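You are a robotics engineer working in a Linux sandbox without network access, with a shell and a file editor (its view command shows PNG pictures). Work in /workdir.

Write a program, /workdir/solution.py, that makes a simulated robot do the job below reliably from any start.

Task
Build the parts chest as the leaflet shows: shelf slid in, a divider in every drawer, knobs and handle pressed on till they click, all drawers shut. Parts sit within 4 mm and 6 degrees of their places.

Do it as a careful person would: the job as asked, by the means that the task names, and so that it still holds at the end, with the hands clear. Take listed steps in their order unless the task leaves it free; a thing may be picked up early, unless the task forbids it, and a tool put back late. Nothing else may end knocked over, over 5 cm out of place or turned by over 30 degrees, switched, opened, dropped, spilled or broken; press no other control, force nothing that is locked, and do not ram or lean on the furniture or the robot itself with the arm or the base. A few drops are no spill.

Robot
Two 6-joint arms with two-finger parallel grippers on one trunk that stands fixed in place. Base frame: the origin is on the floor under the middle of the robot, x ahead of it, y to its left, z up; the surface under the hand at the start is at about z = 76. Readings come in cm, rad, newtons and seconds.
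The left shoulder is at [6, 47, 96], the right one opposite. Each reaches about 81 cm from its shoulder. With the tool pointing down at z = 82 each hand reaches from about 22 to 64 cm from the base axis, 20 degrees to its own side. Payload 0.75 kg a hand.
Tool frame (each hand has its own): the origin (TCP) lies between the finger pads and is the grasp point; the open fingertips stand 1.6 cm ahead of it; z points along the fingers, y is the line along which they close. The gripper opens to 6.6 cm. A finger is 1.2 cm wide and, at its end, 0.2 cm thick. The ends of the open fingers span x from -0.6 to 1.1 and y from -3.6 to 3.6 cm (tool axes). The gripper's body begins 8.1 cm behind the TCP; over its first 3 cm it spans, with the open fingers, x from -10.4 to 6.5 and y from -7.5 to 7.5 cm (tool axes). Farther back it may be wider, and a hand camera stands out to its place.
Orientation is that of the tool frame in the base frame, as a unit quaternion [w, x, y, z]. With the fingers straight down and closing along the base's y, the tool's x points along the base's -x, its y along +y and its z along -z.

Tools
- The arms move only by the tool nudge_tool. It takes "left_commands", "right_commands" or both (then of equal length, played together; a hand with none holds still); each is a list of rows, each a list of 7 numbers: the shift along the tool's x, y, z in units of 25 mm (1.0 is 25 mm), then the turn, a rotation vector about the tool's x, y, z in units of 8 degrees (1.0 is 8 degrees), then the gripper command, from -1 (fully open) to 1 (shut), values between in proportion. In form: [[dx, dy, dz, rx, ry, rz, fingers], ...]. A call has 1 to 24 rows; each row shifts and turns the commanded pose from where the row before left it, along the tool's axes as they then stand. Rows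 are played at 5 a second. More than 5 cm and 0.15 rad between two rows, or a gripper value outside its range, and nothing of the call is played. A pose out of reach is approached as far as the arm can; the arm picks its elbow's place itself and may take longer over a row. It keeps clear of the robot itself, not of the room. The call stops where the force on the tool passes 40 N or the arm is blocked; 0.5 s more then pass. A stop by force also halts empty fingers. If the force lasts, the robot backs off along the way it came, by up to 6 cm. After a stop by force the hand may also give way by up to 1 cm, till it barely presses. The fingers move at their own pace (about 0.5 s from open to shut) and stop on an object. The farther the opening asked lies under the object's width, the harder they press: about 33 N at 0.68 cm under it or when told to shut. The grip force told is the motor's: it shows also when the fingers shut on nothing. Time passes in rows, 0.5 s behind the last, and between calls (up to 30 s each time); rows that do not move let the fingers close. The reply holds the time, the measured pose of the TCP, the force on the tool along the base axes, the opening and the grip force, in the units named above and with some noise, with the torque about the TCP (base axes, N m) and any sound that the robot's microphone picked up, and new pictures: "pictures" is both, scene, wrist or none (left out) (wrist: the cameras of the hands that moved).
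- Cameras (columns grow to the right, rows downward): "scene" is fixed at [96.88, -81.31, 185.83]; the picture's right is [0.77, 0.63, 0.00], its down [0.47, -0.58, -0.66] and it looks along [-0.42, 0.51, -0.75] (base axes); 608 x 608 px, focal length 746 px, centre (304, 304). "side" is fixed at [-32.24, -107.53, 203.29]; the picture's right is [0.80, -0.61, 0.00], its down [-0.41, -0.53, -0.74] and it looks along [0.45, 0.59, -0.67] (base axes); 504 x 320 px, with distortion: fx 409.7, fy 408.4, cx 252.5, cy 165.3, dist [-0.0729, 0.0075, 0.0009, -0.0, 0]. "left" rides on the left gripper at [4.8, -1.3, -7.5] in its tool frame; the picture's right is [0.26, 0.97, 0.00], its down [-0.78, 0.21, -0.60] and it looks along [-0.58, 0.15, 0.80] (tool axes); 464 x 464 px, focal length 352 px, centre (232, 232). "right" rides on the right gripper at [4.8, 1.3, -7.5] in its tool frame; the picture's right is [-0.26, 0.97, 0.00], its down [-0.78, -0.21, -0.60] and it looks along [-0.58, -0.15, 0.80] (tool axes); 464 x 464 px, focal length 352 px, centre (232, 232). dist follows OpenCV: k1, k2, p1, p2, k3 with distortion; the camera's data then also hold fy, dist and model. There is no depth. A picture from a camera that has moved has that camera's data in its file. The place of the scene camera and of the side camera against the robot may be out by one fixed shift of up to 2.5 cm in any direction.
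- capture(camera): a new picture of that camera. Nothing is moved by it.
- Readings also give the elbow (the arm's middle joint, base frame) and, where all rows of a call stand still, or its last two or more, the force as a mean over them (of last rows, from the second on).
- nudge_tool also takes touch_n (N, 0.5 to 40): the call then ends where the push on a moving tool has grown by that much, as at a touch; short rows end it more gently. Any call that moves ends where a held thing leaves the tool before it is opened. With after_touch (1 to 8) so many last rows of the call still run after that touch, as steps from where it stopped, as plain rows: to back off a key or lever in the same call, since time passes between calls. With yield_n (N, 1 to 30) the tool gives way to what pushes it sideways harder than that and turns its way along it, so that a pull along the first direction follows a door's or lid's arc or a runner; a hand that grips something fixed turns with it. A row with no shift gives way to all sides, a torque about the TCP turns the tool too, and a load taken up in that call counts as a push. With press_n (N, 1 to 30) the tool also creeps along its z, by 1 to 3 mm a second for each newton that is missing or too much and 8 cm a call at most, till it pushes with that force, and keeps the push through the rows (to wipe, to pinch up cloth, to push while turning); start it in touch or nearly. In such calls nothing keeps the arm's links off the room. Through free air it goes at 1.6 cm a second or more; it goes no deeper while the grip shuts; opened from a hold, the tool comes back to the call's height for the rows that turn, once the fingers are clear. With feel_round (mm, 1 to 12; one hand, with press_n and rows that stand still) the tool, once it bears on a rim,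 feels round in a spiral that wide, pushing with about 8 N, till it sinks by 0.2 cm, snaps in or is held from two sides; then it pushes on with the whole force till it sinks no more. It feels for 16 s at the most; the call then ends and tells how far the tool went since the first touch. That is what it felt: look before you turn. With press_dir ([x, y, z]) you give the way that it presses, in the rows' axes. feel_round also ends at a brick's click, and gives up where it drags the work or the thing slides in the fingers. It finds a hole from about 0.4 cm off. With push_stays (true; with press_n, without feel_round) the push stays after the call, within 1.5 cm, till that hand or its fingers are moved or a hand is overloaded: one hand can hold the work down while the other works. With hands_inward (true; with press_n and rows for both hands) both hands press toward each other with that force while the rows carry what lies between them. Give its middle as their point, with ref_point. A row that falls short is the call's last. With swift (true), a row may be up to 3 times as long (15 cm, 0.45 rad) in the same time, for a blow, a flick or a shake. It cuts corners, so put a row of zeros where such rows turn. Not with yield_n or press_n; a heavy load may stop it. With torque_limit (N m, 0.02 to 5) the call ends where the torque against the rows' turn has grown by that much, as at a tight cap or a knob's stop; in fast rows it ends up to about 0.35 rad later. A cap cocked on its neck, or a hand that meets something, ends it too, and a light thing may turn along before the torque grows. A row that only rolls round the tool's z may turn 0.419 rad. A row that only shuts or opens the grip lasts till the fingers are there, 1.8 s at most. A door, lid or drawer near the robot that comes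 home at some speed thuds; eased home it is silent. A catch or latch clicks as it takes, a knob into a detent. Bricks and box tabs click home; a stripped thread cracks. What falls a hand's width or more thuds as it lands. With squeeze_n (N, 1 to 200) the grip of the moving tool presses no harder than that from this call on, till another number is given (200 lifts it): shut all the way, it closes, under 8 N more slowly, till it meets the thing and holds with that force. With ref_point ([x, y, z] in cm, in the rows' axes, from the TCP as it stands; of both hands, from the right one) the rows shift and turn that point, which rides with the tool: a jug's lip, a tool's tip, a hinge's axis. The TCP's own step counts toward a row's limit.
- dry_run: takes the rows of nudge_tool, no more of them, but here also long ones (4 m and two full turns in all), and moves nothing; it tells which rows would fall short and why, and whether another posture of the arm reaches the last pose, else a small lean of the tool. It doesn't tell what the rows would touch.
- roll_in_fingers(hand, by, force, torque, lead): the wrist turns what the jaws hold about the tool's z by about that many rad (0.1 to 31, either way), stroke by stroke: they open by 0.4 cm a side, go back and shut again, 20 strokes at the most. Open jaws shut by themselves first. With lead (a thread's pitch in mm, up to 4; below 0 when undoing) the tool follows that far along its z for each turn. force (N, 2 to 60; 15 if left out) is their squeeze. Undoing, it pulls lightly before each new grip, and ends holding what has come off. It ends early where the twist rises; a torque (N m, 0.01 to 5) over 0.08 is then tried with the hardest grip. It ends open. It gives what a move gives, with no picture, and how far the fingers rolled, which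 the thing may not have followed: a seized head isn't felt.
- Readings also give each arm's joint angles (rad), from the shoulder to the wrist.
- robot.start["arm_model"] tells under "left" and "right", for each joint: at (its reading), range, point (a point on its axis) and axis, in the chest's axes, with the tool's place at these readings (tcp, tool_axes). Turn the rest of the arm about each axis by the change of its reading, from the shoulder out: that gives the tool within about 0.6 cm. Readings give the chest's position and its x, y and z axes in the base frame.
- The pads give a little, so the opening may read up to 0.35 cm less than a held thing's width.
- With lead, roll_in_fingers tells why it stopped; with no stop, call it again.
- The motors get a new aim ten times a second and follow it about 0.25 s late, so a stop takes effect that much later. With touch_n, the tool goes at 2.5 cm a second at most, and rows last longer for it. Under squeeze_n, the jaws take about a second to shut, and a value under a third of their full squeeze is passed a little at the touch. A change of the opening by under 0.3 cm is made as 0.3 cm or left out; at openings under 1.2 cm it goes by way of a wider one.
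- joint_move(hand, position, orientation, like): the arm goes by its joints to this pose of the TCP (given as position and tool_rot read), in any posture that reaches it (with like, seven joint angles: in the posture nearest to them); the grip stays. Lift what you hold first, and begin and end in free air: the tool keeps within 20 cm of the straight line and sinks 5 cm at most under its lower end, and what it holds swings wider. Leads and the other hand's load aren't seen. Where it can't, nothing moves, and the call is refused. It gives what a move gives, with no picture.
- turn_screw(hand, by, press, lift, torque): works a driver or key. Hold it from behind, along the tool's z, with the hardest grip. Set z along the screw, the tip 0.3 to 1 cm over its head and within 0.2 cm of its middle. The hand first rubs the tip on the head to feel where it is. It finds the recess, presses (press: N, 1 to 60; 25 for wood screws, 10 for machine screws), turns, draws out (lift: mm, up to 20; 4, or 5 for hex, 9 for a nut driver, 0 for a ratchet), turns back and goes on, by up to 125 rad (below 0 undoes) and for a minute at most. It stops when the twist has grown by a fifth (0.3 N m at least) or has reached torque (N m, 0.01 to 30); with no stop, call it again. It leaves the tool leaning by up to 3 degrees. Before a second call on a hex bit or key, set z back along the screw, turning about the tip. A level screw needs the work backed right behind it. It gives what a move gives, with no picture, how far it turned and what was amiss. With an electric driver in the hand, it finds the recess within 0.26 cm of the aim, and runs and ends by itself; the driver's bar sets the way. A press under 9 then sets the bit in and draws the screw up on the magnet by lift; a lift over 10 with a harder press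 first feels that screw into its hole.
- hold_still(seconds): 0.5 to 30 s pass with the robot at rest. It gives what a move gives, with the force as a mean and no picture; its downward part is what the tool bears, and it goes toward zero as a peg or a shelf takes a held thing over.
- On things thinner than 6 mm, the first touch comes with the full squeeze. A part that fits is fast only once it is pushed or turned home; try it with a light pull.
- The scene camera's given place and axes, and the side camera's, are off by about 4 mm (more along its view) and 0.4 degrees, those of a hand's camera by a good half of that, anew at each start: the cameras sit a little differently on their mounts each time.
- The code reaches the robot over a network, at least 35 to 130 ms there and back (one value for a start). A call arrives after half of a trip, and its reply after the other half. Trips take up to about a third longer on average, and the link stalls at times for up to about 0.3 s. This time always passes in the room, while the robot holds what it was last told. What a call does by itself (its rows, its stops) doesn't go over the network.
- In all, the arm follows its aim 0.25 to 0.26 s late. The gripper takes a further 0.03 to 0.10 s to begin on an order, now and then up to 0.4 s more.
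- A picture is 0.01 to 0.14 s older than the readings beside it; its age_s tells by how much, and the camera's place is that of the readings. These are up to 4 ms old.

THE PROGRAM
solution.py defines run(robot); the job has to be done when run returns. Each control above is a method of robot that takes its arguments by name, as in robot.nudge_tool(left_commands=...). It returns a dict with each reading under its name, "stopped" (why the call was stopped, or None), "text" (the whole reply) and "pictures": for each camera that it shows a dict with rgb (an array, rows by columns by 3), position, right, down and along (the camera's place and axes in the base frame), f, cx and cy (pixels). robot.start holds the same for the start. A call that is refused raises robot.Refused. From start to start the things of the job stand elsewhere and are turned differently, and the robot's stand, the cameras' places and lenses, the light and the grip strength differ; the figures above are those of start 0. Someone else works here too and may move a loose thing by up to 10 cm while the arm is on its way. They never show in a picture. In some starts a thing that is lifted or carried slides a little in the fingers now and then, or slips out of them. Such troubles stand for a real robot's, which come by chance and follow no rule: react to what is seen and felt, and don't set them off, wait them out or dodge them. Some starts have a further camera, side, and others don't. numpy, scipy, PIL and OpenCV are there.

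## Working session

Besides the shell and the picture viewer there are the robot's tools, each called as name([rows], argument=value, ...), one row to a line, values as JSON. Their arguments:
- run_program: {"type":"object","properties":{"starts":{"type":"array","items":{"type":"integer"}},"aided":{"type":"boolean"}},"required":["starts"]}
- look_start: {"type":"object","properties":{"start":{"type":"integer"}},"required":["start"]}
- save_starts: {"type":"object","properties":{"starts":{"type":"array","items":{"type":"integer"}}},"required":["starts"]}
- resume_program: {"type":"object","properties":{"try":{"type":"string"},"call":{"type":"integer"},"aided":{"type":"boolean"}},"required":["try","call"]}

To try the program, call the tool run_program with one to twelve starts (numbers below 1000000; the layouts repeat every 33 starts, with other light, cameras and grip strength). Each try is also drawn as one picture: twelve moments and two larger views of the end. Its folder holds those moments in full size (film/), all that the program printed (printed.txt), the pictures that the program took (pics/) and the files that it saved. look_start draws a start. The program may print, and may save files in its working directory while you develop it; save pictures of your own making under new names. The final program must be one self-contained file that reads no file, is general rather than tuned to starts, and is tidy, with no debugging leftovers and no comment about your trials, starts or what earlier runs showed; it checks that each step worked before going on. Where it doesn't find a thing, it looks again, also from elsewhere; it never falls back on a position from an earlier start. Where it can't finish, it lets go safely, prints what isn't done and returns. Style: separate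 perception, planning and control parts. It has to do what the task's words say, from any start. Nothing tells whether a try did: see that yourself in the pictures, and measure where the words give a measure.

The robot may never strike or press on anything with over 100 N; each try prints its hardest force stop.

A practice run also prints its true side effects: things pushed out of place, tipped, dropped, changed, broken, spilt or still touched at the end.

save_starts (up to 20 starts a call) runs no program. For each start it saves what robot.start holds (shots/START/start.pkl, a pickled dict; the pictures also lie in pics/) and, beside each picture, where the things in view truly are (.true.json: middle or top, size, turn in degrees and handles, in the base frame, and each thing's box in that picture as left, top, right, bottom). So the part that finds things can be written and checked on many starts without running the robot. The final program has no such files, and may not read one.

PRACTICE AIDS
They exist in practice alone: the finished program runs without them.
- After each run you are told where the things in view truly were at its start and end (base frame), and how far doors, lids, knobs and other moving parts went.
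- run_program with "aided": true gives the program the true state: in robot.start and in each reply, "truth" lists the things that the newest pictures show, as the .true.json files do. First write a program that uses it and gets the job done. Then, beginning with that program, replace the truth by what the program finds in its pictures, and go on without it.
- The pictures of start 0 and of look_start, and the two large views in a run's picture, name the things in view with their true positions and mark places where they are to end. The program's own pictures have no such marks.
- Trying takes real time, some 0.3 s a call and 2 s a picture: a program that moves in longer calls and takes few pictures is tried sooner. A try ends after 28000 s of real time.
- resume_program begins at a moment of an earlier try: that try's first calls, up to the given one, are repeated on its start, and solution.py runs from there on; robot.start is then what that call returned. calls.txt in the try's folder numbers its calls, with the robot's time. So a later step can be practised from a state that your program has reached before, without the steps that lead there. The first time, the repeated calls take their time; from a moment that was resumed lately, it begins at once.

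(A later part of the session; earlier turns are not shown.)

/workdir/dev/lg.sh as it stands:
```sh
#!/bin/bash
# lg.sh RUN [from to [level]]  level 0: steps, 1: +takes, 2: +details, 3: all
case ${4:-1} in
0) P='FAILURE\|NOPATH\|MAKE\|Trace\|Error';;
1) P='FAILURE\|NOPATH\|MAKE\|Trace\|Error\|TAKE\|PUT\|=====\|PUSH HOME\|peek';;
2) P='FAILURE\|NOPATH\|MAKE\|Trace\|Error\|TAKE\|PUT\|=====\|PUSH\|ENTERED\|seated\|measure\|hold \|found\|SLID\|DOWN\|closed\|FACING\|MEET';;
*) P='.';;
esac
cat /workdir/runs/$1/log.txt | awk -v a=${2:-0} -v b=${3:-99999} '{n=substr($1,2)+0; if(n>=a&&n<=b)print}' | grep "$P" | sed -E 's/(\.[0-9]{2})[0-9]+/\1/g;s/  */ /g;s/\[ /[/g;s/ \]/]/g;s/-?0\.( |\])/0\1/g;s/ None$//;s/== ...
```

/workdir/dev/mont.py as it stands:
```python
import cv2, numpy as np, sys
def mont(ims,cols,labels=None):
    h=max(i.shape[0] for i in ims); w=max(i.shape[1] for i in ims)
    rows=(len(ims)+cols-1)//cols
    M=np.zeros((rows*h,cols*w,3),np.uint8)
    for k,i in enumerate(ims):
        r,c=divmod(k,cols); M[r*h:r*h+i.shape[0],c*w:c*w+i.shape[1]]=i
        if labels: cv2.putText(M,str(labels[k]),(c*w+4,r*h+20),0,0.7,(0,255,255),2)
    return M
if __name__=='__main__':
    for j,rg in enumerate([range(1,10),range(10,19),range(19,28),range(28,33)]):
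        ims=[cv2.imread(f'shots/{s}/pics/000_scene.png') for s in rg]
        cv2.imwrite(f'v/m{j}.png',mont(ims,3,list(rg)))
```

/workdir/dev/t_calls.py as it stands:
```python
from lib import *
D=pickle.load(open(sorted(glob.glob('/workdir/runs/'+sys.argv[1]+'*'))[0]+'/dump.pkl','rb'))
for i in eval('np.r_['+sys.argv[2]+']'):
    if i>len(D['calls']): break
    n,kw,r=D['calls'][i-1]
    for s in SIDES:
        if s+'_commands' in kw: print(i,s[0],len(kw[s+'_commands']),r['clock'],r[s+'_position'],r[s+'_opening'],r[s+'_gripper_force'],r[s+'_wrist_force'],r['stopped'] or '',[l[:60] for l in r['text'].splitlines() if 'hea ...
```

View /workdir/runs/025_start117/film.png

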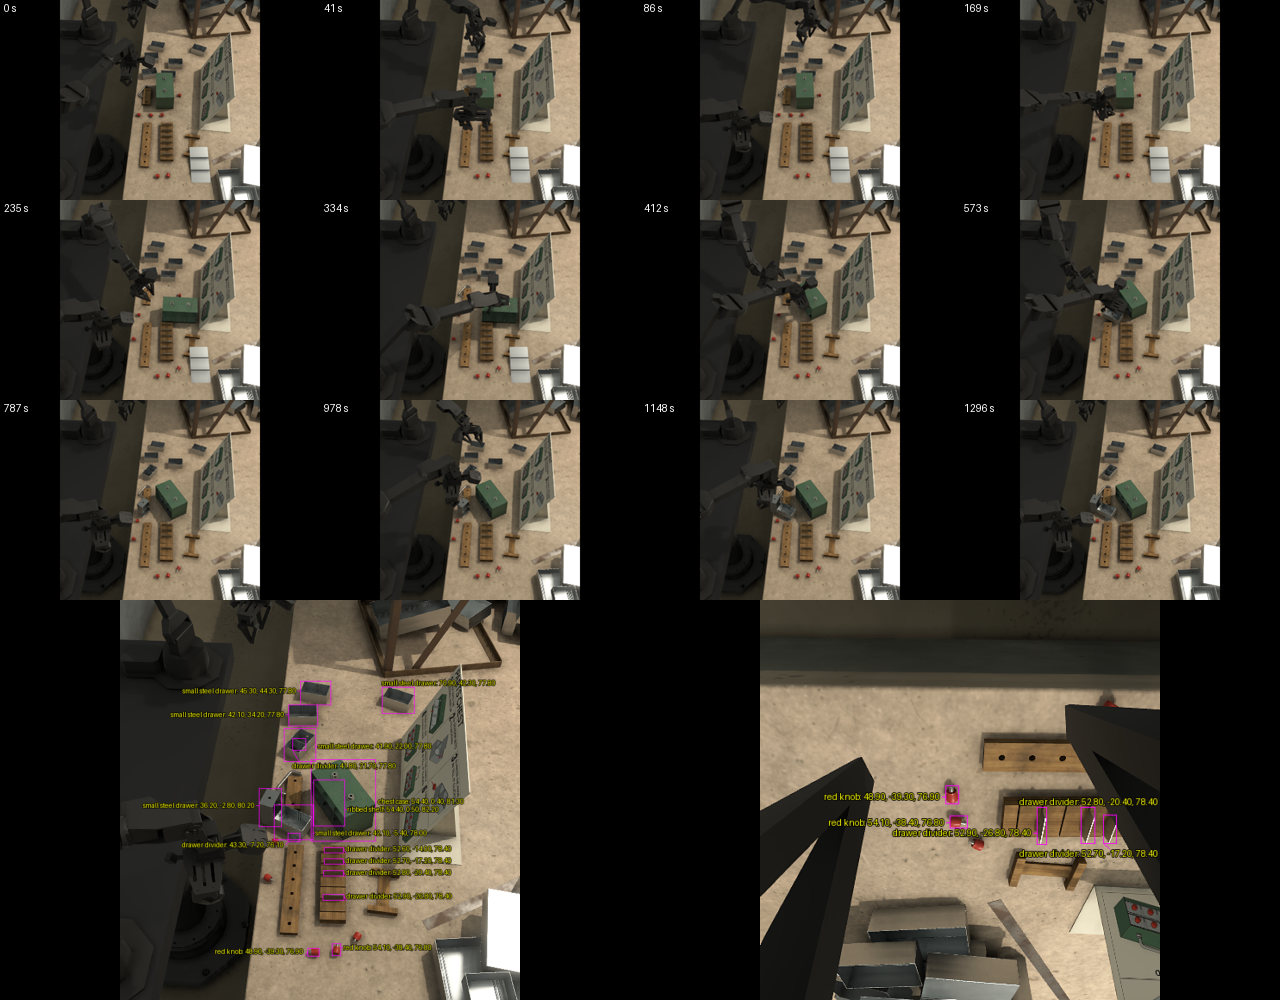

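```bash
cd /workdir/dev
W=130 ./lg.sh 025_start107 720 930 2 | grep -v "closed" | head -70
```

```text
724 hold drawer [0.01 0.07 -0.04 0.61 0.21 1.3] 0.83 101 1
724 PUT drawer [41.9 44. 76. -90 0]
725 FAILURE stopped in row 4 (left hand): the held thing left the tool; the commanded pose is now the measured one fit_divider>sto
749 found drawer [80.09 -51.03 76. -85.8 0] [57.26 -22.17 -5.63 -0.37 -0.03 -57.84]
759 found drawer [80.09 -51.03 76. -85.81 0] [0 0 0 0 0 -0.01]
760 = fitting a divider cpu65 w932
760 FAILURE no way to bring the drawer where it is needed fit_divider>store_drawers>shift>make_room>plan_room cpu67 w935
782 found drawer [79.59 -51.03 76. 86.61 0] [-0.04 -0.5 0 0 0 172.42]
792 found drawer [79.59 -51.04 76. 86.59 0] [-0.01 0 0 0 0 -0.02]
793 = fitting a divider cpu71 w1003
793 FAILURE no way to bring the drawer where it is needed fit_divider>store_drawers>shift>make_room>plan_room cpu73 w1006
815 found drawer [80.06 -51.07 76. 87.97 0] [0 -0.47 0 0 0 1.38]
825 found drawer [41.53 -5.81 76. 153.23 0] [43.87 40.11 0 0 0 65.26]
826 = fitting a divider cpu77 w1077
826 TAKE drawer left [-1. 0 1.4] 180 40 0.0 [41.53 -5.81 76. 153.23 0]
827 measure drawer [41.95 -5.97 75.82 152.9 0.36] [-0.45 -0.05 -0.18 0.03 -0.36 -0.33] 0.51 84
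827 FAILURE the drawer is not where it was fit_divider>store_drawers>shift>carry>take>close_on>measure cpu77 w1079
851 found drawer [79.57 -51. 76. 86.65 0] [-54.32 23.21 0 0 0 -66.58]
861 found drawer [41.56 -5.8 76. 153.49 0] [42.9 40.59 0 0 0 66.84]
862 = fitting a divider cpu81 w1147
862 TAKE drawer left [2.6 0 1.4] 180 25 0.0 [41.56 -5.8 76. 153.49 0]
863 measure drawer [41.12 -5.5 76.04 154.02 0.19] [0.53 -0.07 0.04 -0.06 0.18 0.53] 0.48 93
863 FAILURE the drawer is not where it was fit_divider>store_drawers>shift>carry>take>close_on>measure cpu81 w1150
887 found drawer [80.1 -50.96 76. 94.7 0] [-54.65 23.21 0 0 0 -58.79]
897 found drawer [41.42 -5.75 76. 153.42 0] [48.22 34.86 0 0 0 58.73]
898 = fitting a divider cpu85 w1221
898 TAKE drawer left [-0.5 0 1.4] 180 20 0.0 [41.42 -5.75 76. 153.42 0]
899 measure drawer [41.21 -5.64 76.08 154.55 0.11] [0.23 0 0.08 -0.07 -0.09 1.13] 0.62 71
903 measure drawer [41.44 -5.81 75.92 154.29 0.07] [-0.28 0.06 -0.08 -0.06 0.02 -0.26] 0.62 79
909 hold drawer [0.36 0.05 0.11 -0.17 1.57 -0.29] 0.43 81 1
909 FAILURE the drawer has slid in the fingers fit_divider>store_drawers>shift>carry>take>check_hold cpu86 w1231
911 PUT drawer [55.9 18. 76. 150 0]
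915 hold drawer [0.08 0.02 -0.03 -0.64 3.44 -0.29] 0.42 82 1
919 measure drawer [55.9 17.88 76.06 149.45 0.05] [0.06 -0.01 0.06 0.05 0 -0.28] 0.75 70
```

```bash
cd /workdir/dev; W=130 ./lg.sh 025_start107 1400 1740 1 | head -50; W=170 ./lg.sh 025_start107 1640 1690 3 | grep -v "trust" | head -70
```

```text
1401 PUT drawer [59.9 42. 76. 120 0]
1409 TAKE knob left [-0.95 0 -0.41] 0 22 0.0 [59.99 25.87 76.8 -29.67 0]
1419 PUT knob [39.9 -6. 76.8 -30 0]
1428 TAKE knob right [-0.95 0 -0.41] 0 22 0.0 [40.09 -6.24 76.8 -29.62 0]
1445 TAKE drawer left [2.6 0 1.4] 180 42 0.0 [60.28 41.61 76. 120.69 0]
1546 FAILURE the drawer has slid in the fingers fit_knob>attempts>sight cpu139 w1920
1548 PUT knob [37.9 -20 76.8 -60 0]
1556 PUT drawer [61.9 36. 76. 120 0]
1589 = fitting a knob cpu143 w1991
1589 TAKE knob right [-0.95 0 -0.41] 0 22 0.0 [38.24 -20.12 76.8 -57.87 0]
1603 TAKE drawer left [2.6 0 1.4] 180 42 0.0 [61.45 37.26 76. 115.45 0]
1734 FAILURE the knob does not go in fit_knob>attempts cpu158 w2136
1736 PUT knob [37.9 -20 76.8 -90 0]
1640 sighting knob left [0 0 0 0 0 0] 0.0 0
1640 sighting drawer left [-0.13 0.02 -0.01 -0.1 -0.04 0.04] 0.86 74
1640 sighting knob right [-0.02 0 0.01 0.02 0.01 -0.33] 0.94 30
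1640 sighting drawer right [-0.07 -0.05 -0.07 0.3 0.05 -0.38] 0.85 58
1640 SIGHT knob lead [-1.53 -0.02 0.16] rot [-0.45 -0.23 0.19] ERR [0.67 -0.13 -0.53]
1643 steer [-0.09 -0.06 -0.01]
1645 sighting knob left [0 0 0 0 0 0] 0.0 0
1645 sighting drawer left [-0.03 0.02 0 -0.36 0.04 -0.12] 0.82 72
1645 sighting knob right [-0.01 -0.01 0.02 0.05 -0.95 -0.4] 0.96 28
1645 sighting drawer right [0.23 0.03 -0.09 0.6 -0.22 -0.77] 0.98 43
1645 SIGHT knob lead [-0.35 0.05 0.02] rot [-0.16 -0.41 0.34] ERR [0.55 -0.11 -0.4]
1645 ENTERED 0.45 of 0.6 [0.05 0.02]
1646 PUSH 7 [39.63 1.85 85.04] [-5.1 -13.6 2.3] []
1647 PUSH 13 [39.66 1.85 85.05] [-4.4 -15.8 3.2] []
1648 PUSH 16.5 [39.7 1.9 85.09] [-6.8 -21.4 3.] []
1649 PUSH 19 [39.73 1.93 85.11] [-5.9 -20.6 3.5] []
1650 PUSH twist False
1651 PUSH 0 [39.36 2.11 84.36] [0.8 2.7 -0.9] []
1653 sighting knob left [0 0 0 0 0 0] 0.0 0
1653 sighting drawer left [0.2 -0.04 -0.66 -0.51 -5.31 -0.07] 0.81 62
1653 sighting knob right [-0.06 0 0.01 0.05 0.23 -0.15] 0.95 30
1653 sighting drawer right [0.13 -0.17 -0.25 -0.21 -6.97 1.33] 0.78 45
1653 SIGHT knob lead [-1.96 0.37 0.11] rot [0.21 4.19 3.61] ERR [0.83 -0.07 -0.59]
1660 steer [-0.11 -0.01 0.01]
1661 sighting knob left [0 0 0 0 0 0] 0.0 0
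1661 sighting drawer left [0.05 0.01 0 -0.3 -0.11 -0.32] 0.8 62
1661 sighting knob right [-0.02 0 0.01 -0.05 0.23 -0.23] 0.95 31
1661 sighting drawer right [0.31 0.32 0 1.61 -2.78 -2.09] 0.88 59
1661 SIGHT knob lead [-1.7 -0.27 0.07] rot [0.55 -0.46 1.01] ERR [0.72 -0.16 -0.5]
1666 steer [-0.06 0.03 -0.01]
1668 sighting knob left [0 0 0 0 0 0] 0.0 0
1668 sighting drawer left [-0.02 -0.01 0 -0.3 0.24 -0.17] 0.79 60
1668 sighting knob right [0.03 0 -0.01 0.02 -0.29 -0.05] 0.96 28
1668 sighting drawer right [0.18 0.06 0.02 -0.3 -1.01 -0.82] 0.98 43
1668 SIGHT knob lead [-0.22 -0.14 -0.06] rot [0.44 -0.25 0.91] ERR [0.93 -0.16 -0.45]
1668 ENTERED 0.58 of 0.6 [-0.14 -0.06]
1669 PUSH 7 [39.27 2.17 84.05] [-2.6 -9.5 2.2] []
1670 PUSH 13 [39.29 2.17 84.08] [-4.7 -16.3 0.7] []
1671 PUSH 16.5 [39.3 2.2 84.08] [-4.7 -15.5 1.] []
1672 PUSH 19 [39.31 2.2 84.08] [-7. -23.4 1.] []
1673 PUSH twist False
1674 PUSH 0 [38.91 2.32 83.09] [0.5 1.3 -2.] []
1676 sighting knob left [0 0 0 0 0 0] 0.0 0
1676 sighting drawer left [0.04 0.08 0.25 1.27 -0.76 -0.19] 0.84 63
1676 sighting knob right [-0.06 0 0.01 -0.01 0.34 -0.2] 0.95 29
1676 sighting drawer right [0.04 0.02 0.34 0.49 0.2 -0.43] 0.78 37
1676 SIGHT knob lead [-2.09 0.28 -1.61] rot [-1.23 0.23 0.2] ERR [1.41 -0.23 -1.38]
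1680 steer [0.01 0.02 0.02]
1681 sighting knob left [0 0 0 0 0 0] 0.0 0
1681 sighting drawer left [0.13 -0.02 -0.01 -0.12 -0.15 0.01] 0.84 62
1681 sighting knob right [0.03 -0.01 -0.03 -0.03 0.12 -0.5] 0.93 31
1681 sighting drawer right [0.23 -0.25 -0.71 -0.23 -13.29 3.79] 0.83 46
1681 SIGHT knob lead [-1.5 -0.01 0.12] rot [0.03 0.25 -0.15] ERR [1.33 -0.23 -1.29]
1684 steer [-0.02 -0.03 0.04]
1686 sighting knob left [0 0 0 0 0 0] 0.0 0
1686 sighting drawer left [0.06 -0.03 0 -0.07 0 0.13] 0.84 63
1686 sighting knob right [-0.06 -0.03 0.11 -0.03 -0.18 -0.15] 0.93 30
1686 sighting drawer right [0.67 0.36 -0.03 1.25 -2.65 -1.15] 0.73 52
1686 SIGHT knob lead [-0.39 -0.52 0.1] rot [-0.01 -0.94 1.14] ERR [1.36 -0.35 -1.15]
1686 ENTERED 0.41 of 0.6 [-0.52 0.1]
1686 skew [-0.15 0.08 0.06]
1688 sighting knob left [0 0 0 0 0 0] 0.0 0
1688 sighting drawer left [0.14 -0.01 0 -0.04 0.1 0.06] 0.83 62
1688 sighting knob right [-0.05 0.02 0 -0.02 0.97 0.5] 0.93 29
1688 sighting drawer right [0.67 -0.49 -0.67 -0.42 -12.86 4.87] 0.71 46
1688 SIGHT knob lead [-1.76 -0.57 0.26] rot [-0.22 0.19 -0.14] ERR [1.34 -0.3 -1.14]
```

```bash
cd /workdir/dev; cat kv.py | head -40; python3 kv.py 025_start107 4 320 9 m@863 m@899 m@903 h@909 m@919 h@724 h@915 o@1640
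```

```text
from lib import *
# kv.py run cols size half sel(tag@calls) : crops about the (last) placed thing
D,arms,V=load_run('/workdir/runs/'+sys.argv[1]); ims=[];lab=[]
for a in sys.argv[5:]:
    t,c=a.split('@'); name=None
    if '/' in c: c,name=c.split('/')
    C=list(eval('np.r_['+c+']'))
    for tag,k,pl in D['fits']:
        v=V[tag][k]
        if tag in t.split(',') and v.call in C and (name is None or any(n==name for n,_ in pl)):
            pl=[(SHAPES[n],f) for n,f in pl]; s,F=[p for p in pl if p[0].name==name][-1] if name else pl[0]
            ims.append(crop(v,apply(F,s.middle),float(sys.argv[4]),int(sys.argv[3]),pl,.7,[q for q in pl if q[0].opaque])); lab.append(f'{tag}{v.call}{v.arm.side[0]}')
cv2.imwrite('/workdir/v/a.png',mont(ims,int(sys.argv[2]),lab))
```

View /workdir/v/a.png

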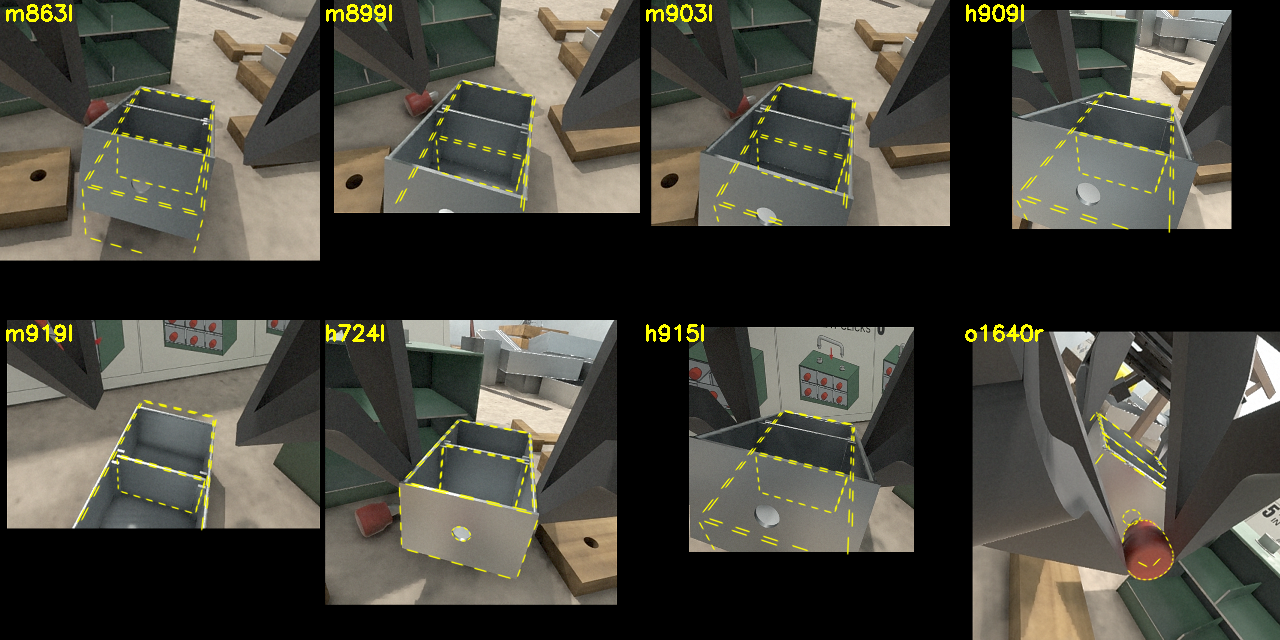

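```bash
cd /workdir/dev; W=150 ./lg.sh 025_start105 1550 1626 2 | grep -v "closed" | head -30; W=170 ./lg.sh 025_start119 1500 1645 3 | grep -v "trust\|sighting" | head -64
```

```text
1550 measure case [58.4 0.72 75.66 -8.27 0.95] [0.15 0.01 0.05 0.07 -0.1 0.13] 0.93 96
1550 seated drawer [-2.59 -0.08 0.08 0 -0.01 -0.41] 0.81 82 [-2.4 0.01 0.09]
1555 PUSH HOME drawer left 0 36 0.0 0.15
1556 measure case [58.54 0.7 75.62 -9.41 0.77] [0.15 0 0.02 -0.12 -0.11 -1.14] 0.91 97
1556 seated drawer [-0.09 0.04 0.18 0 0 -0.1] 0.79 65 [0.13 0.03 0.09]
1556 = fitting a handle cpu128 w1916
1556 TAKE handle right [1.75 4. 0.26] 180 -25.0 0.0 [40.39 -7.6 76.62 -160.59 93.5]
1559 measure handle [40.26 -7.66 76.44 162.74 92.67] [-0.17 -0.01 0.15 -1.36 0.85 1.96] 0.92 21
1564 measure handle [40.27 -7.72 76.6 -168.04 93.62] [-0.02 -0.06 0.01 0.22 -0.12 0.38] 0.86 14
1575 hold handle [0 0 0 0 0 0] 0.0 0 1
1593 ENTERED 0.37 of 0.5 [0.01 0.03]
1594 PUSH 6 [56.64 -3.3 88.72] [-7.4 -10.4 11.7] []
1595 PUSH 13 [56.65 -3.3 88.68] [-6.3 -8.3 18.9] []
1596 PUSH 0 [56.65 -3.28 88.71] [2.4 5.8 2.] []
1598 = pushing a handle home cpu132 w1969
1598 FAILURE no way to push the handle home push_home cpu132 w1969
1624 = pushing a handle home cpu134 w2014
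1624 FAILURE no way to push the handle home push_home cpu134 w2014
1501 measure handle [41.23 -3.76 76.59 -92.16 93.11] [-0.03 -0.02 -0.05 -1.77 0.39 0.26] 0.72 22
1507 at grip [-0.01 -0.03 -0.1 -0.25 -0.13 0.06]
1508 closed 0.74
1510 hold handle [0.02 0.02 0 0.27 0.05 -0.15] 0.6 8 1
1510 PUT handle [41.75 -2. 76.62 180 93.5]
1515 hold handle [-0.02 -0.02 0 -0.56 0.69 -0.01] 0.69 7 1
1519 measure handle [41.52 -2.08 76.58 177.08 94.56] [-0.03 -0.07 0.15 -3.8 -1.06 0.2] 0.8 25
1519 sag [6 -7 10 -14 -8 6] [-3 10 -16 6 19 -6]
1519 TAKE handle left [1.75 4. 0.26] 180 -25.0 0.0 [41.52 -2.08 76.62 176.27 93.5]
1523 measure handle [41.71 -2.04 76.58 176.61 92.88] [-0.05 0.05 -0.19 2.24 0.62 -0.03] 0.79 26
1528 measure handle [41.54 -1.98 76.58 -173.67 93.22] [-0.03 0.06 0.18 2.74 0.29 -0.45] 0.75 19
1535 at grip [0.16 0.05 -0.11 -0.16 0.11 -0.19]
1536 closed 0.74
1540 hold handle [0.06 -0.02 -0.17 -0.05 -0.3 0.28] 1.0 7 1
1544 WATCH [1.91 -27.04 28.11]
1546 SIGHT handle lead [-0.04 -0.22 3.17] rot [-0.35 2.32 0.61] ERR
1547 SIGHT handle lead [-0.13 -0.23 3.15] rot [-0.41 4.01 1.09] ERR
1554 steer [-0.04 -0.11 -0.08]
1555 SIGHT handle lead [-0.02 -0.1 1.44] rot [-0.23 1.17 -0.76] ERR
1558 steer [0.04 0 0.01]
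1560 SIGHT handle lead [0.08 -0.11 0.85] rot [0.12 -0.6 -0.39] ERR
1560 ENTERED -0.15 of 0.5 [0.08 -0.11]
1562 SIGHT handle lead [0.03 -0.02 1.47] rot [0.44 0.69 0.15] ERR
1566 steer [0.03 -0.01 0.01]
1567 SIGHT handle lead [-0.01 0.02 1.55] rot [-0.01 0.08 0.24] ERR
1570 steer [-0.01 -0.02 -0.03]
1572 SIGHT handle lead [-0.01 -0.06 0.73] rot [-0.44 -1.2 -0.06] ERR
1572 ENTERED -0.03 of 0.5 [-0.01 -0.06]
1574 SIGHT handle lead [-0.06 0.05 1.14] rot [0.01 0.6 0.03] ERR
1577 steer [0.05 0.01 0.1]
1578 SIGHT handle lead [0.02 0 1.61] rot [-0.14 0.3 0.25] ERR
1582 steer [-0.02 0.02 0]
1584 SIGHT handle lead [-0.02 -0.06 0.76] rot [-0.27 -0.5 0.07] ERR
1584 ENTERED -0.06 of 0.5 [-0.02 -0.06]
1586 SIGHT handle lead [0.06 -0.09 1.79] rot [-0.24 -0.31 -0.28] ERR
1592 steer [0.04 0.05 0]
1593 SIGHT handle lead [0.1 0.04 1.53] rot [0.25 0.26 0.1] ERR
1596 steer [-0.02 0.02 -0.06]
1598 SIGHT handle lead [0.39 -0.19 0.9] rot [-0.17 -0.94 -0.15] ERR
1598 ENTERED -0.2 of 0.5 [0.39 -0.19]
1600 SIGHT handle lead [0.24 -0.25 1.46] rot [0.11 0.15 -0.48] ERR
1606 steer [0.06 0.13 0.12]
1607 SIGHT handle lead [-0.06 0.14 1.52] rot [0.09 -0.37 0.21] ERR
1613 steer [-0.01 0.04 -0.05]
1615 SIGHT handle lead [0.02 -0.53 0.49] rot [0.39 -0.74 0] ERR
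1615 ENTERED 0.21 of 0.5 [0.02 -0.53]
1617 SIGHT handle lead [-0.04 0.13 1.25] rot [0.39 1.08 -0.06] ERR
1623 steer [-0.07 0.08 -0.21]
1624 SIGHT handle lead [-0.07 0.23 1.31] rot [0.13 0.57 0.26] ERR
1630 steer [0.01 -0.03 0.03]
1632 SIGHT handle lead [-0.01 -0.01 0.49] rot [0.37 -0.73 -0.13] ERR
1632 ENTERED 0.21 of 0.5 [-0.01 -0.01]
1634 SIGHT handle lead [-0.01 -0.06 1.45] rot [0.65 -0.78 -0.13] ERR
1636 steer [-0.04 -0.01 -0.09]
1637 SIGHT handle lead [-0.02 -0.12 1.42] rot [-0.12 0.4 -0.18] ERR
1641 steer [0.03 0 -0.1]
1643 SIGHT handle lead [0.03 -0.11 0.9] rot [0.24 -0.8 0.05] ERR
1643 ENTERED -0.2 of 0.5 [0.03 -0.11]
1644 FAILURE the handle does not go in fit_handle>enter>attempts cpu114 w1873
```

```bash
cd /workdir/dev; python3 kv.py 025_start119 4 320 5.5 o,w@1560/handle o,w@1572/handle o,w@1615/handle o,w@1632/handle; python3 t_calls.py 025_start119 1558:1561,1570:1573,1630:1633 | cut -c1-120;  W=170 ./lg.sh 025_start119 1560 1572 3 | grep "trust\|sighting" | head -20
```

```text
1558 l 1 2238.3 [56.63, 1.1, 89.87] 0.74 31.6 [-4.2, 6.7, 2.2]  
1559 l 4 2239.7 [56.69, 0.98, 89.64] 0.74 31.9 [-5.9, 8.7, 4.2]  
1560 l 1 2240.5 [56.69, 0.98, 89.64] 0.74 32.3 [-6.0, 9.1, 3.9]  
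1560 r 1 2240.5 [59.58, -12.9, 99.63] 6.6 0.1 [-7.0, -3.2, -1.4]  
1570 l 1 2249.2 [56.64, 1.04, 89.76] 0.74 32.5 [-2.4, 4.0, 2.6]  
1571 l 4 2250.6 [56.65, 0.98, 89.49] 0.74 31.8 [-1.2, -0.1, 4.3]  
1572 l 1 2251.4 [56.65, 0.98, 89.49] 0.74 32.0 [-3.1, 2.7, 4.3]  
1572 r 1 2251.4 [59.63, -12.91, 99.59] 6.6 0.1 [-5.0, -2.4, -0.8]  
1630 l 1 2301.2 [56.67, 1.12, 89.76] 0.74 31.9 [-3.7, 4.6, 2.7]  
1631 l 4 2302.6 [56.6, 0.99, 89.17] 0.74 32.1 [-6.8, 7.3, 4.9]  
1632 l 1 2303.4 [56.6, 0.98, 89.17] 0.74 32.1 [-5.6, 7.6, 4.3]  
1632 r 1 2303.4 [59.7, -12.94, 99.39] 6.6 0.0 [-0.8, 1.0, 0.0]  
1560 sighting handle left [0.06 0.01 0.05 -0.04 -0.51 0.03] 0.79 8
1560 sighting case left [0.01 0.04 0.01 0.16 -0.01 0.79] 0.91 34
1560 sighting handle right [0.01 -0.02 -0.06 -0.25 -0.7 -0.38] 0.92 32
1560 sighting case right [0 0.05 -0.03 0.05 0.06 0.03] 0.95 64
1560 trust [1. 0.97 0.99 0.99] 0.5
1562 sighting handle left [0.01 0 0.01 -0.11 -0.31 0.19] 0.69 8
1562 sighting case left [0.22 0.02 -0.05 0.08 -0.17 0.25] 0.84 32
1562 sighting handle right [0.01 -0.02 -0.09 -0.23 0.12 -0.16] 0.9 31
1562 sighting case right [0 0.01 0 0.02 0.05 -0.07] 0.97 76
1562 trust [1. 0.83 0.98 0.99] 0.9
1567 sighting handle left [-0.01 0.01 0.03 -0.06 -0.58 0.52] 0.82 8
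1567 sighting case left [0.16 0 -0.01 -0.04 -0.06 0.3] 0.9 30
1567 sighting handle right [-0.01 -0.01 -0.09 -0.22 -0.17 0.14] 0.92 32
1567 sighting case right [-0.01 0.01 0 0.01 0.05 -0.01] 0.97 76
1567 trust [0.96 0.85 0.97 0.99] 0.4
1572 sighting handle left [-0.02 -0.01 -0.01 -0.29 -0.51 0.45] 0.58 8
1572 sighting case left [-0.16 -0.02 0.01 0.1 -0.01 0.88] 0.89 36
1572 sighting handle right [0 0 -0.05 -0.21 -0.99 0.06] 0.94 32
1572 sighting case right [0.06 -0.02 -0.02 -0.01 0.07 0.14] 0.93 70
1572 trust [1. 0.88 0.99 0.98] 0.8
```

View /workdir/v/a.png

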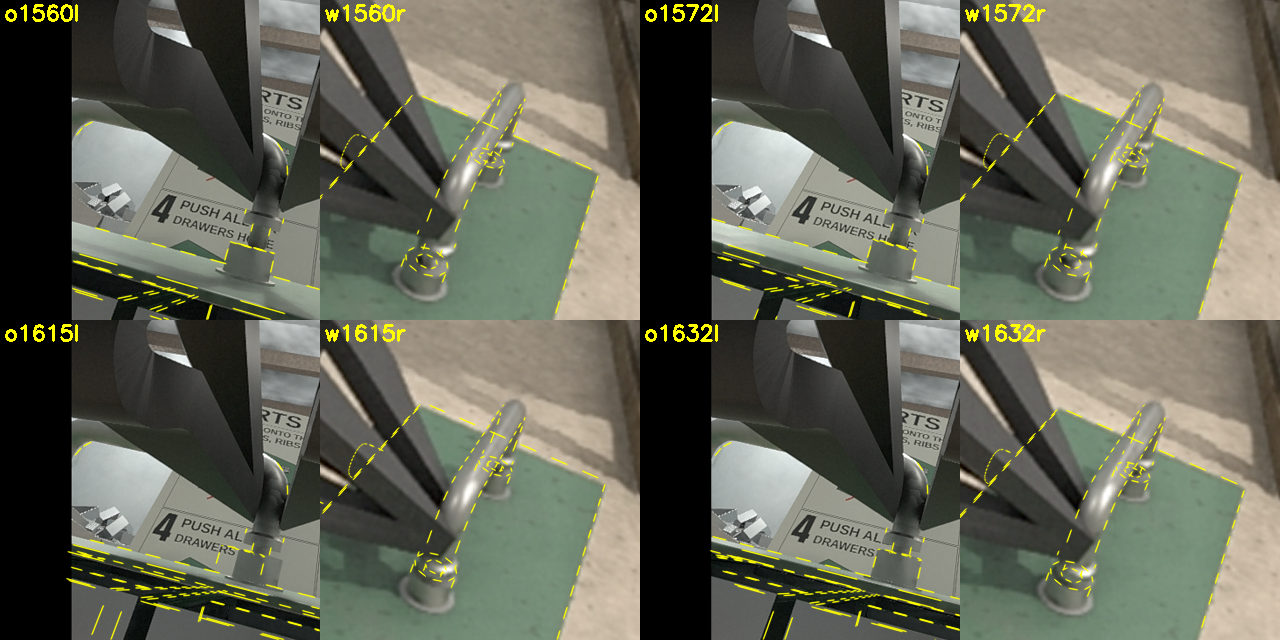

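```bash
cd /workdir/dev; python3 kv.py 025_start119 4 400 4.2 s@1546,1560/handle s@1560/case; grep -n "def crop" -A22 lib.py
```

```text
66:def crop(v,p,half=8,size=280,placed=(),gamma=.9,others=()):
67-    """crop around 3D point p, about +-half cm"""
68-    c,d=v.project(np.array(p,float)); r=half*v.focal/d; k=size/(2*r)
69-    M=np.array([[k,0,size/2-k*c[0]],[0,k,size/2-k*c[1]]])
70-    im=cv2.warpAffine(bgr(v,1,gamma),M,(size,size),flags=cv2.INTER_CUBIC)
71-    for sh,F in placed:
72-        P,S=seen_pieces(sh,F,v,Solids([(sh,F)]*sh.opaque+list(others)))
73-        for a,b in zip(v.project(P-S*.25)[0],v.project(P+S*.25)[0]):
74-            cv2.line(im,tuple(((a*k+M[:,2])*16).astype(int).tolist()),tuple(((b*k+M[:,2])*16).astype(int).tolist()),(0,255,255),1,cv2.LINE_AA,4)
75-    return flip(im)
76-SHAPES={s.name:s for s in list(globals().values()) if isinstance(s,Shape)}
77-def things_of(d): return [(SHAPES[n],F) for n,F in pickle.load(open(d+'/things.pkl','rb'))]
78-def yaw_of(frame): return math.atan2(frame[1, 0], frame[0, 0])
79-def wrap(angle): return (angle + math.pi) % (2 * math.pi) - math.pi
80-def dd(A,B):
81-    d=difference(np.eye(4),inverse(A)@B); return np.r_[d[:3],d[3:]/DEG].round(2)
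82-log=shot=keep=report=extras=true_offset=lambda *a:None
83-def where():
84-    import traceback
85-    return '>'.join(f.name for f in traceback.extract_tb(sys.exc_info()[2])[1:])
```

View /workdir/v/a.png

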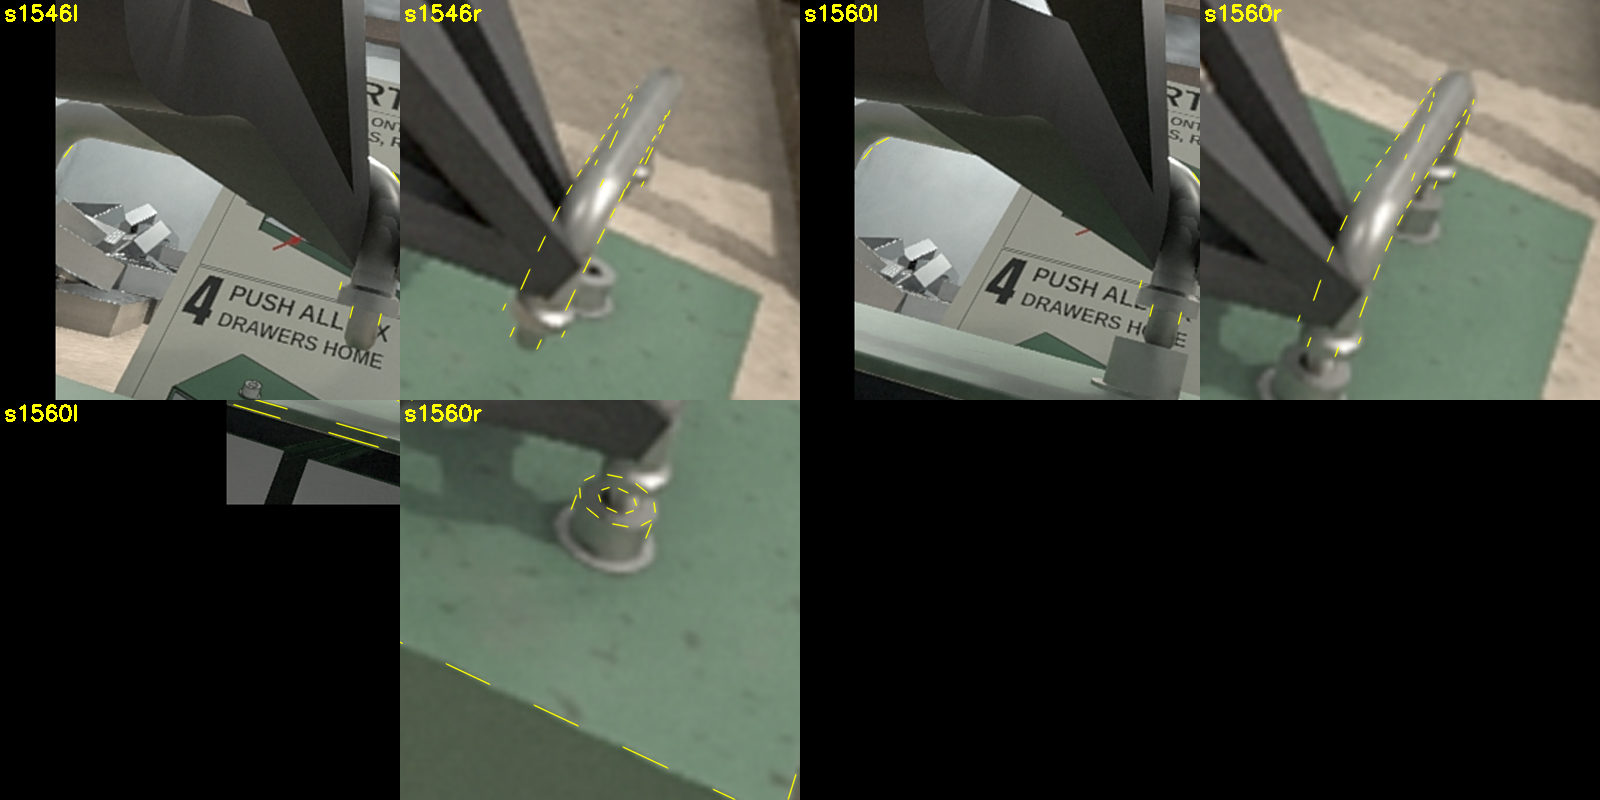

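```bash
cd /workdir/dev; cat sim.py; sed -n 1555,1563p ../runs/025_start119/calls.txt | cut -c1-150
```

```text
"""ideal kinematic run of the job's planning on cached worlds: sim.py RANGE [picname]"""
from t_plan import *
import traceback
LOG=[]; RNG=np.random.default_rng(int(os.environ.get("SEED",0)))
G=lib.__dict__
G.update(log=lambda *a:LOG.append(' '.join(map(str,a))),print=lambda *a:None)
class FakeRobot:
    def __init__(s,n): s.start=start_of(n)
class FakeRig(Rig):
    calls=0
    def play(s,rows,pictures='none',**o):
        s.calls+=1
        for h in rows:
            h.motors=h.aim-h.push-h.lead; h.opening=max((1-h.fingers)/2*6.6,h.grip.width if h.grip and h.fingers>.9 else 0)
            if h.push.any() and abs(h.push*STIFFNESS).max()>600: s.clicks+=1
        return dict(stopped=None,pictures={},text='')
    def views(s,r): return [None]
    def look(s,*h): return [None]
class Fake(Builder):
    def survey(s):
        for h in s.free_hands: h.move(stop_pose(h,PARKED)); h.refuge=None
        if len(s.world.blind) and s.world.all(CASE)[0].parts(SHELF):
            k=Thing(KNOB); k.frame=pose((*s.world.blind.mean(0),76.8)); s.world.things.append(k); s.world.blind=np.zeros((0,2))
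    def measure(s,t,v):
        t.frame=nudged(t.frame,RNG.normal(size=6)*(.12,.12,0,0,0,.008)); return t.frame
    def measure_hold(s,hand,view):
        if hand.held.shape is CASE: return True
        hand.hold=shifted(hand.hold,RNG.normal(size=3)*(.15,0,.1)); hand.held.frame=hand.tool@hand.hold; return True
    def blockers(s,*a): return []
def sight(s,spread):
    s.follow_target(); s.part.frame=s.hand.tool@s.hand.hold; return []
Docking.sight=sight
G['fit_seated']=lambda part,*a:distance(part.frame,part.seat)-.01
_pp=plan_path
def pp(arm,relief,other,start,goal,openings,thing=None,hold=None):
    opening=max(openings); load=thing and apply(hold,thing.underside)
    try:
        r=_pp(arm,relief,other,start,goal,openings,thing,hold)
        if thing and thing.shape is CASE:
            T=np.vstack(sum(r,[])); P=apply_each(T,load); over=relief.under(P,0.2).max()
            LOG.append(f'LIFT {P[...,2].min(1).max()-76:.1f} over {over:.1f} n{len(T)}'); CUR.append(f'{P[...,2].min(1).max()-76:.0f}'+('!' if over else ''))
        return r
    except NoWay:
        def info(T):
            c=[m for m in (1.4,.6,0,-.5) if relief.clears_hand(T[None],opening,max(m,0),m)[0] and (load is None or relief.clears(T[None],load,max(m,0),floor=min(m,.8))[0])]
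            return f'p{T[:3,3].round(0)} z{T[:3,2].round(1)} q{arm.solve(T).round(1)} clear{c[:1]} gap{gap_between(body_balls(arm,T,opening),other):.0f}'
        LOG.append(f'NOPATH {arm.side} load{load is not None} o{opening:.1f}\nNOPATH  '+info(start)+'\nNOPATH  '+info(goal))
        raise
G['plan_path']=pp; CUR=[0]
def run(d):
    LOG.clear(); CUR.clear(); n=int(d.split('start')[-1]); w,arms=world_of(d)
    rig=FakeRig(FakeRobot(n))
    for k,h in rig.hands.items(): h.arm.set_calibration(arms[k].calibration)
    b=Fake(rig); b.world=b.stations.world=w; t=time.process_time()
    try: b.build(); res=f'left {len(b.undone())}' if b.undone() else 'ok'
    except Exception as e: res=f'{type(e).__name__} {e} @'+where(); LOG.append(traceback.format_exc())
    takes=[l.split()[1] for l in LOG if l.startswith('TAKE')]
    F=collections.Counter(l[8:] for l in LOG if l.startswith('FAILURE'))
    sys.stdout.write(f"{n} {' '.join(k[:3]+str(takes.count(k)) for k in dict.fromkeys(takes))} {time.process_time()-t:.0f}s {rig.calls} {res} room{sum(l.startswith('MAKE R') for l in LOG)} way{sum(l.startswith('MAKE W') for l in LOG)} lifts {','.join(CUR)} {'{nowatch}' if sum(l.startswith('WATCH') for l in LOG)<8 else ''} {dict(F) or ''}\n"); sys.stdout.flush()
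    open(f'/workdir/v/sim{n}.txt','w').write('\n'.join(LOG)); pickle.dump([(s.name,F) for s,F in w.placed()],open(f'/workdir/v/simw{n}.pkl','wb'))
    return w
if __name__=='__main__':
    ns=list(eval('np.r_['+sys.argv[1]+']')); ws=[run(d) for d in dirs(ns)]
    cv2.imwrite(f'../v/{sys.argv[2] if len(sys.argv)>2 else "a"}.png',mont([rimg(w) for w in ws],4,ns))
1555 2235.8 s nudge_tool
1556 2236.8 s nudge_tool
1557 2237.6 s nudge_tool
1558 2238.3 s nudge_tool
1559 2239.7 s nudge_tool
1560 2240.5 s nudge_tool
1561 2241.8 s nudge_tool
1562 2242.5 s nudge_tool
1563 2243.5 s nudge_tool
```

```bash
cd /workdir/dev; cat > ../solution.py <<'EOF'
import numpy as np, cv2
def qm(q):
    w, x, y, z = np.asarray(q, float) / np.linalg.norm(q)
    return np.array([[1 - 2 * (y * y + z * z), 2 * (x * y - w * z), 2 * (x * z + w * y)],
                     [2 * (x * y + w * z), 1 - 2 * (x * x + z * z), 2 * (y * z - w * x)],
                     [2 * (x * z - w * y), 2 * (y * z + w * x), 1 - 2 * (x * x + y * y)]])
def show(r):
    print(r['clock'], r['left_position'], r['left_wrist_force'], r['stopped'], [l[:330] for l in r['text'].splitlines() if not l.startswith(('left_', 'right_', 'chest', 'clock', 'left j', 'right j', 'truth', 'pic', 'stops so'))])
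def pics(robot, tag):
    r = robot.nudge_tool(left_commands=[[0]*6+[1]], right_commands=[[0]*6+[-1]], pictures='wrist')
    cv2.imwrite(f'my_{tag}.png', np.hstack([r['pictures'][s]['rgb'][::-1, ::-1, ::-1] for s in ('left', 'right')]))
    return r
def run(robot):
    r = pics(robot, 0); print(r['clock'], r['left_position'])
    d = qm(r['left_tool_rot']).T @ [0, 0, -1]
    r = robot.nudge_tool(left_commands=[[0]*6+[1]]*2, press_n=9, feel_round=4, press_dir=[float(v) for v in d]); show(r)
    pics(robot, 1)
EOF
```

```text
(no output)
```

resume_program(try="025_start119", call=1560)

```text
start 119: the program ran to its end; ended at 2248 s after 3 calls; force stops 0; side effects: chest handle is still touched; picture: runs/026_start119/film.png
truly, at the start (base frame, cm): chest case middle [52.3, -23.3, 81.3], turned 89.0 degrees; ribbed shelf middle [63.1, -46.1, 78.3], turned -97.0 degrees; small steel drawer middle [46.6, 24.2, 77.8], turned -85.0 degrees; drawer divider middle [53.1, -36.2, 78.4], turned -99.0 degrees; small steel drawer middle [41.6, 11.0, 77.8], turned -91.0 degrees; drawer divider middle [52.6, -39.3, 78.4], turned -99.0 degrees; small steel drawer middle [46.2, 3.6, 77.8], turned -93.0 degrees; drawer divider middle [52.1, -42.5, 78.4], turned -99.0 degrees; small steel drawer middle [70.7, 21.7, 77.8], turned -114.0 degrees; drawer divider middle [51.6, -45.6, 78.4], turned -99.0 degrees; small steel drawer middle [56.8, 15.9, 77.8], turned -73.0 degrees; drawer divider middle [51.1, -48.8, 78.4], turned -99.0 degrees; small steel drawer middle [57.4, 4.1, 77.8], turned -108.0 degrees; drawer divider middle [50.5, -52.0, 78.4], turned -99.0 degrees; red knob middle [50.2, -63.9, 76.8], turned -106.0 degrees; red knob middle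 [43.1, -27.4, 76.8], turned 157.0 degrees
truly, at the end (base frame, cm): chest case middle [58.6, 5.8, 81.3], turned -90.0 degrees; ribbed shelf middle [58.6, 5.8, 82.2], turned -90.0 degrees; small steel drawer middle [58.5, 0.3, 83.5], turned -90.0 degrees; drawer divider middle [59.0, 11.3, 83.5], turned -1.0 degrees; small steel drawer middle [58.6, 5.8, 79.2], turned -90.0 degrees; drawer divider middle [58.9, 5.9, 83.5], turned -1.0 degrees; small steel drawer middle [58.6, 11.4, 83.5], turned -90.0 degrees; drawer divider middle [58.9, 11.4, 79.2], turned 0.0 degrees; small steel drawer middle [58.6, 5.9, 83.5], turned -90.0 degrees; drawer divider middle [58.9, 5.8, 79.2], turned 179.0 degrees; small steel drawer middle [58.5, 0.2, 79.2], turned -91.0 degrees; drawer divider middle [58.8, 0.2, 79.2], turned -1.0 degrees; small steel drawer middle [58.6, 11.4, 79.2], turned -90.0 degrees; drawer divider middle [58.8, 0.4, 83.5], turned 0.0 degrees; red knob middle [54.0, 11.4, 83.5], turned -90.0 degrees; red knob middle [54.0, 5.8, 79.2], turned -90.0 degrees
2241.3 [56.67, 0.99, 89.61]
2247.6 [56.65, 0.86, 89.0] [-1.3, 2.3, 0.3] stopped in row 2 (left hand): it sank and bears again, or is held from two sides; the commanded pose is now the measured one ['the left tool went since the first touch: [-0.02, -0.04, -0.6]', 'stopped in row 2 (left hand): it sank and bears again, or is held from two sides; the commanded pose is now the measured one']
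```

View /workdir/runs/026_start119/my_1.png

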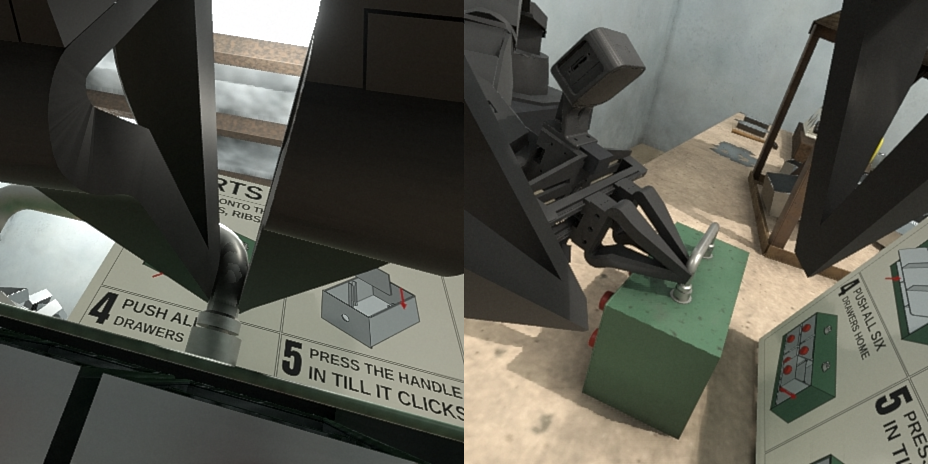

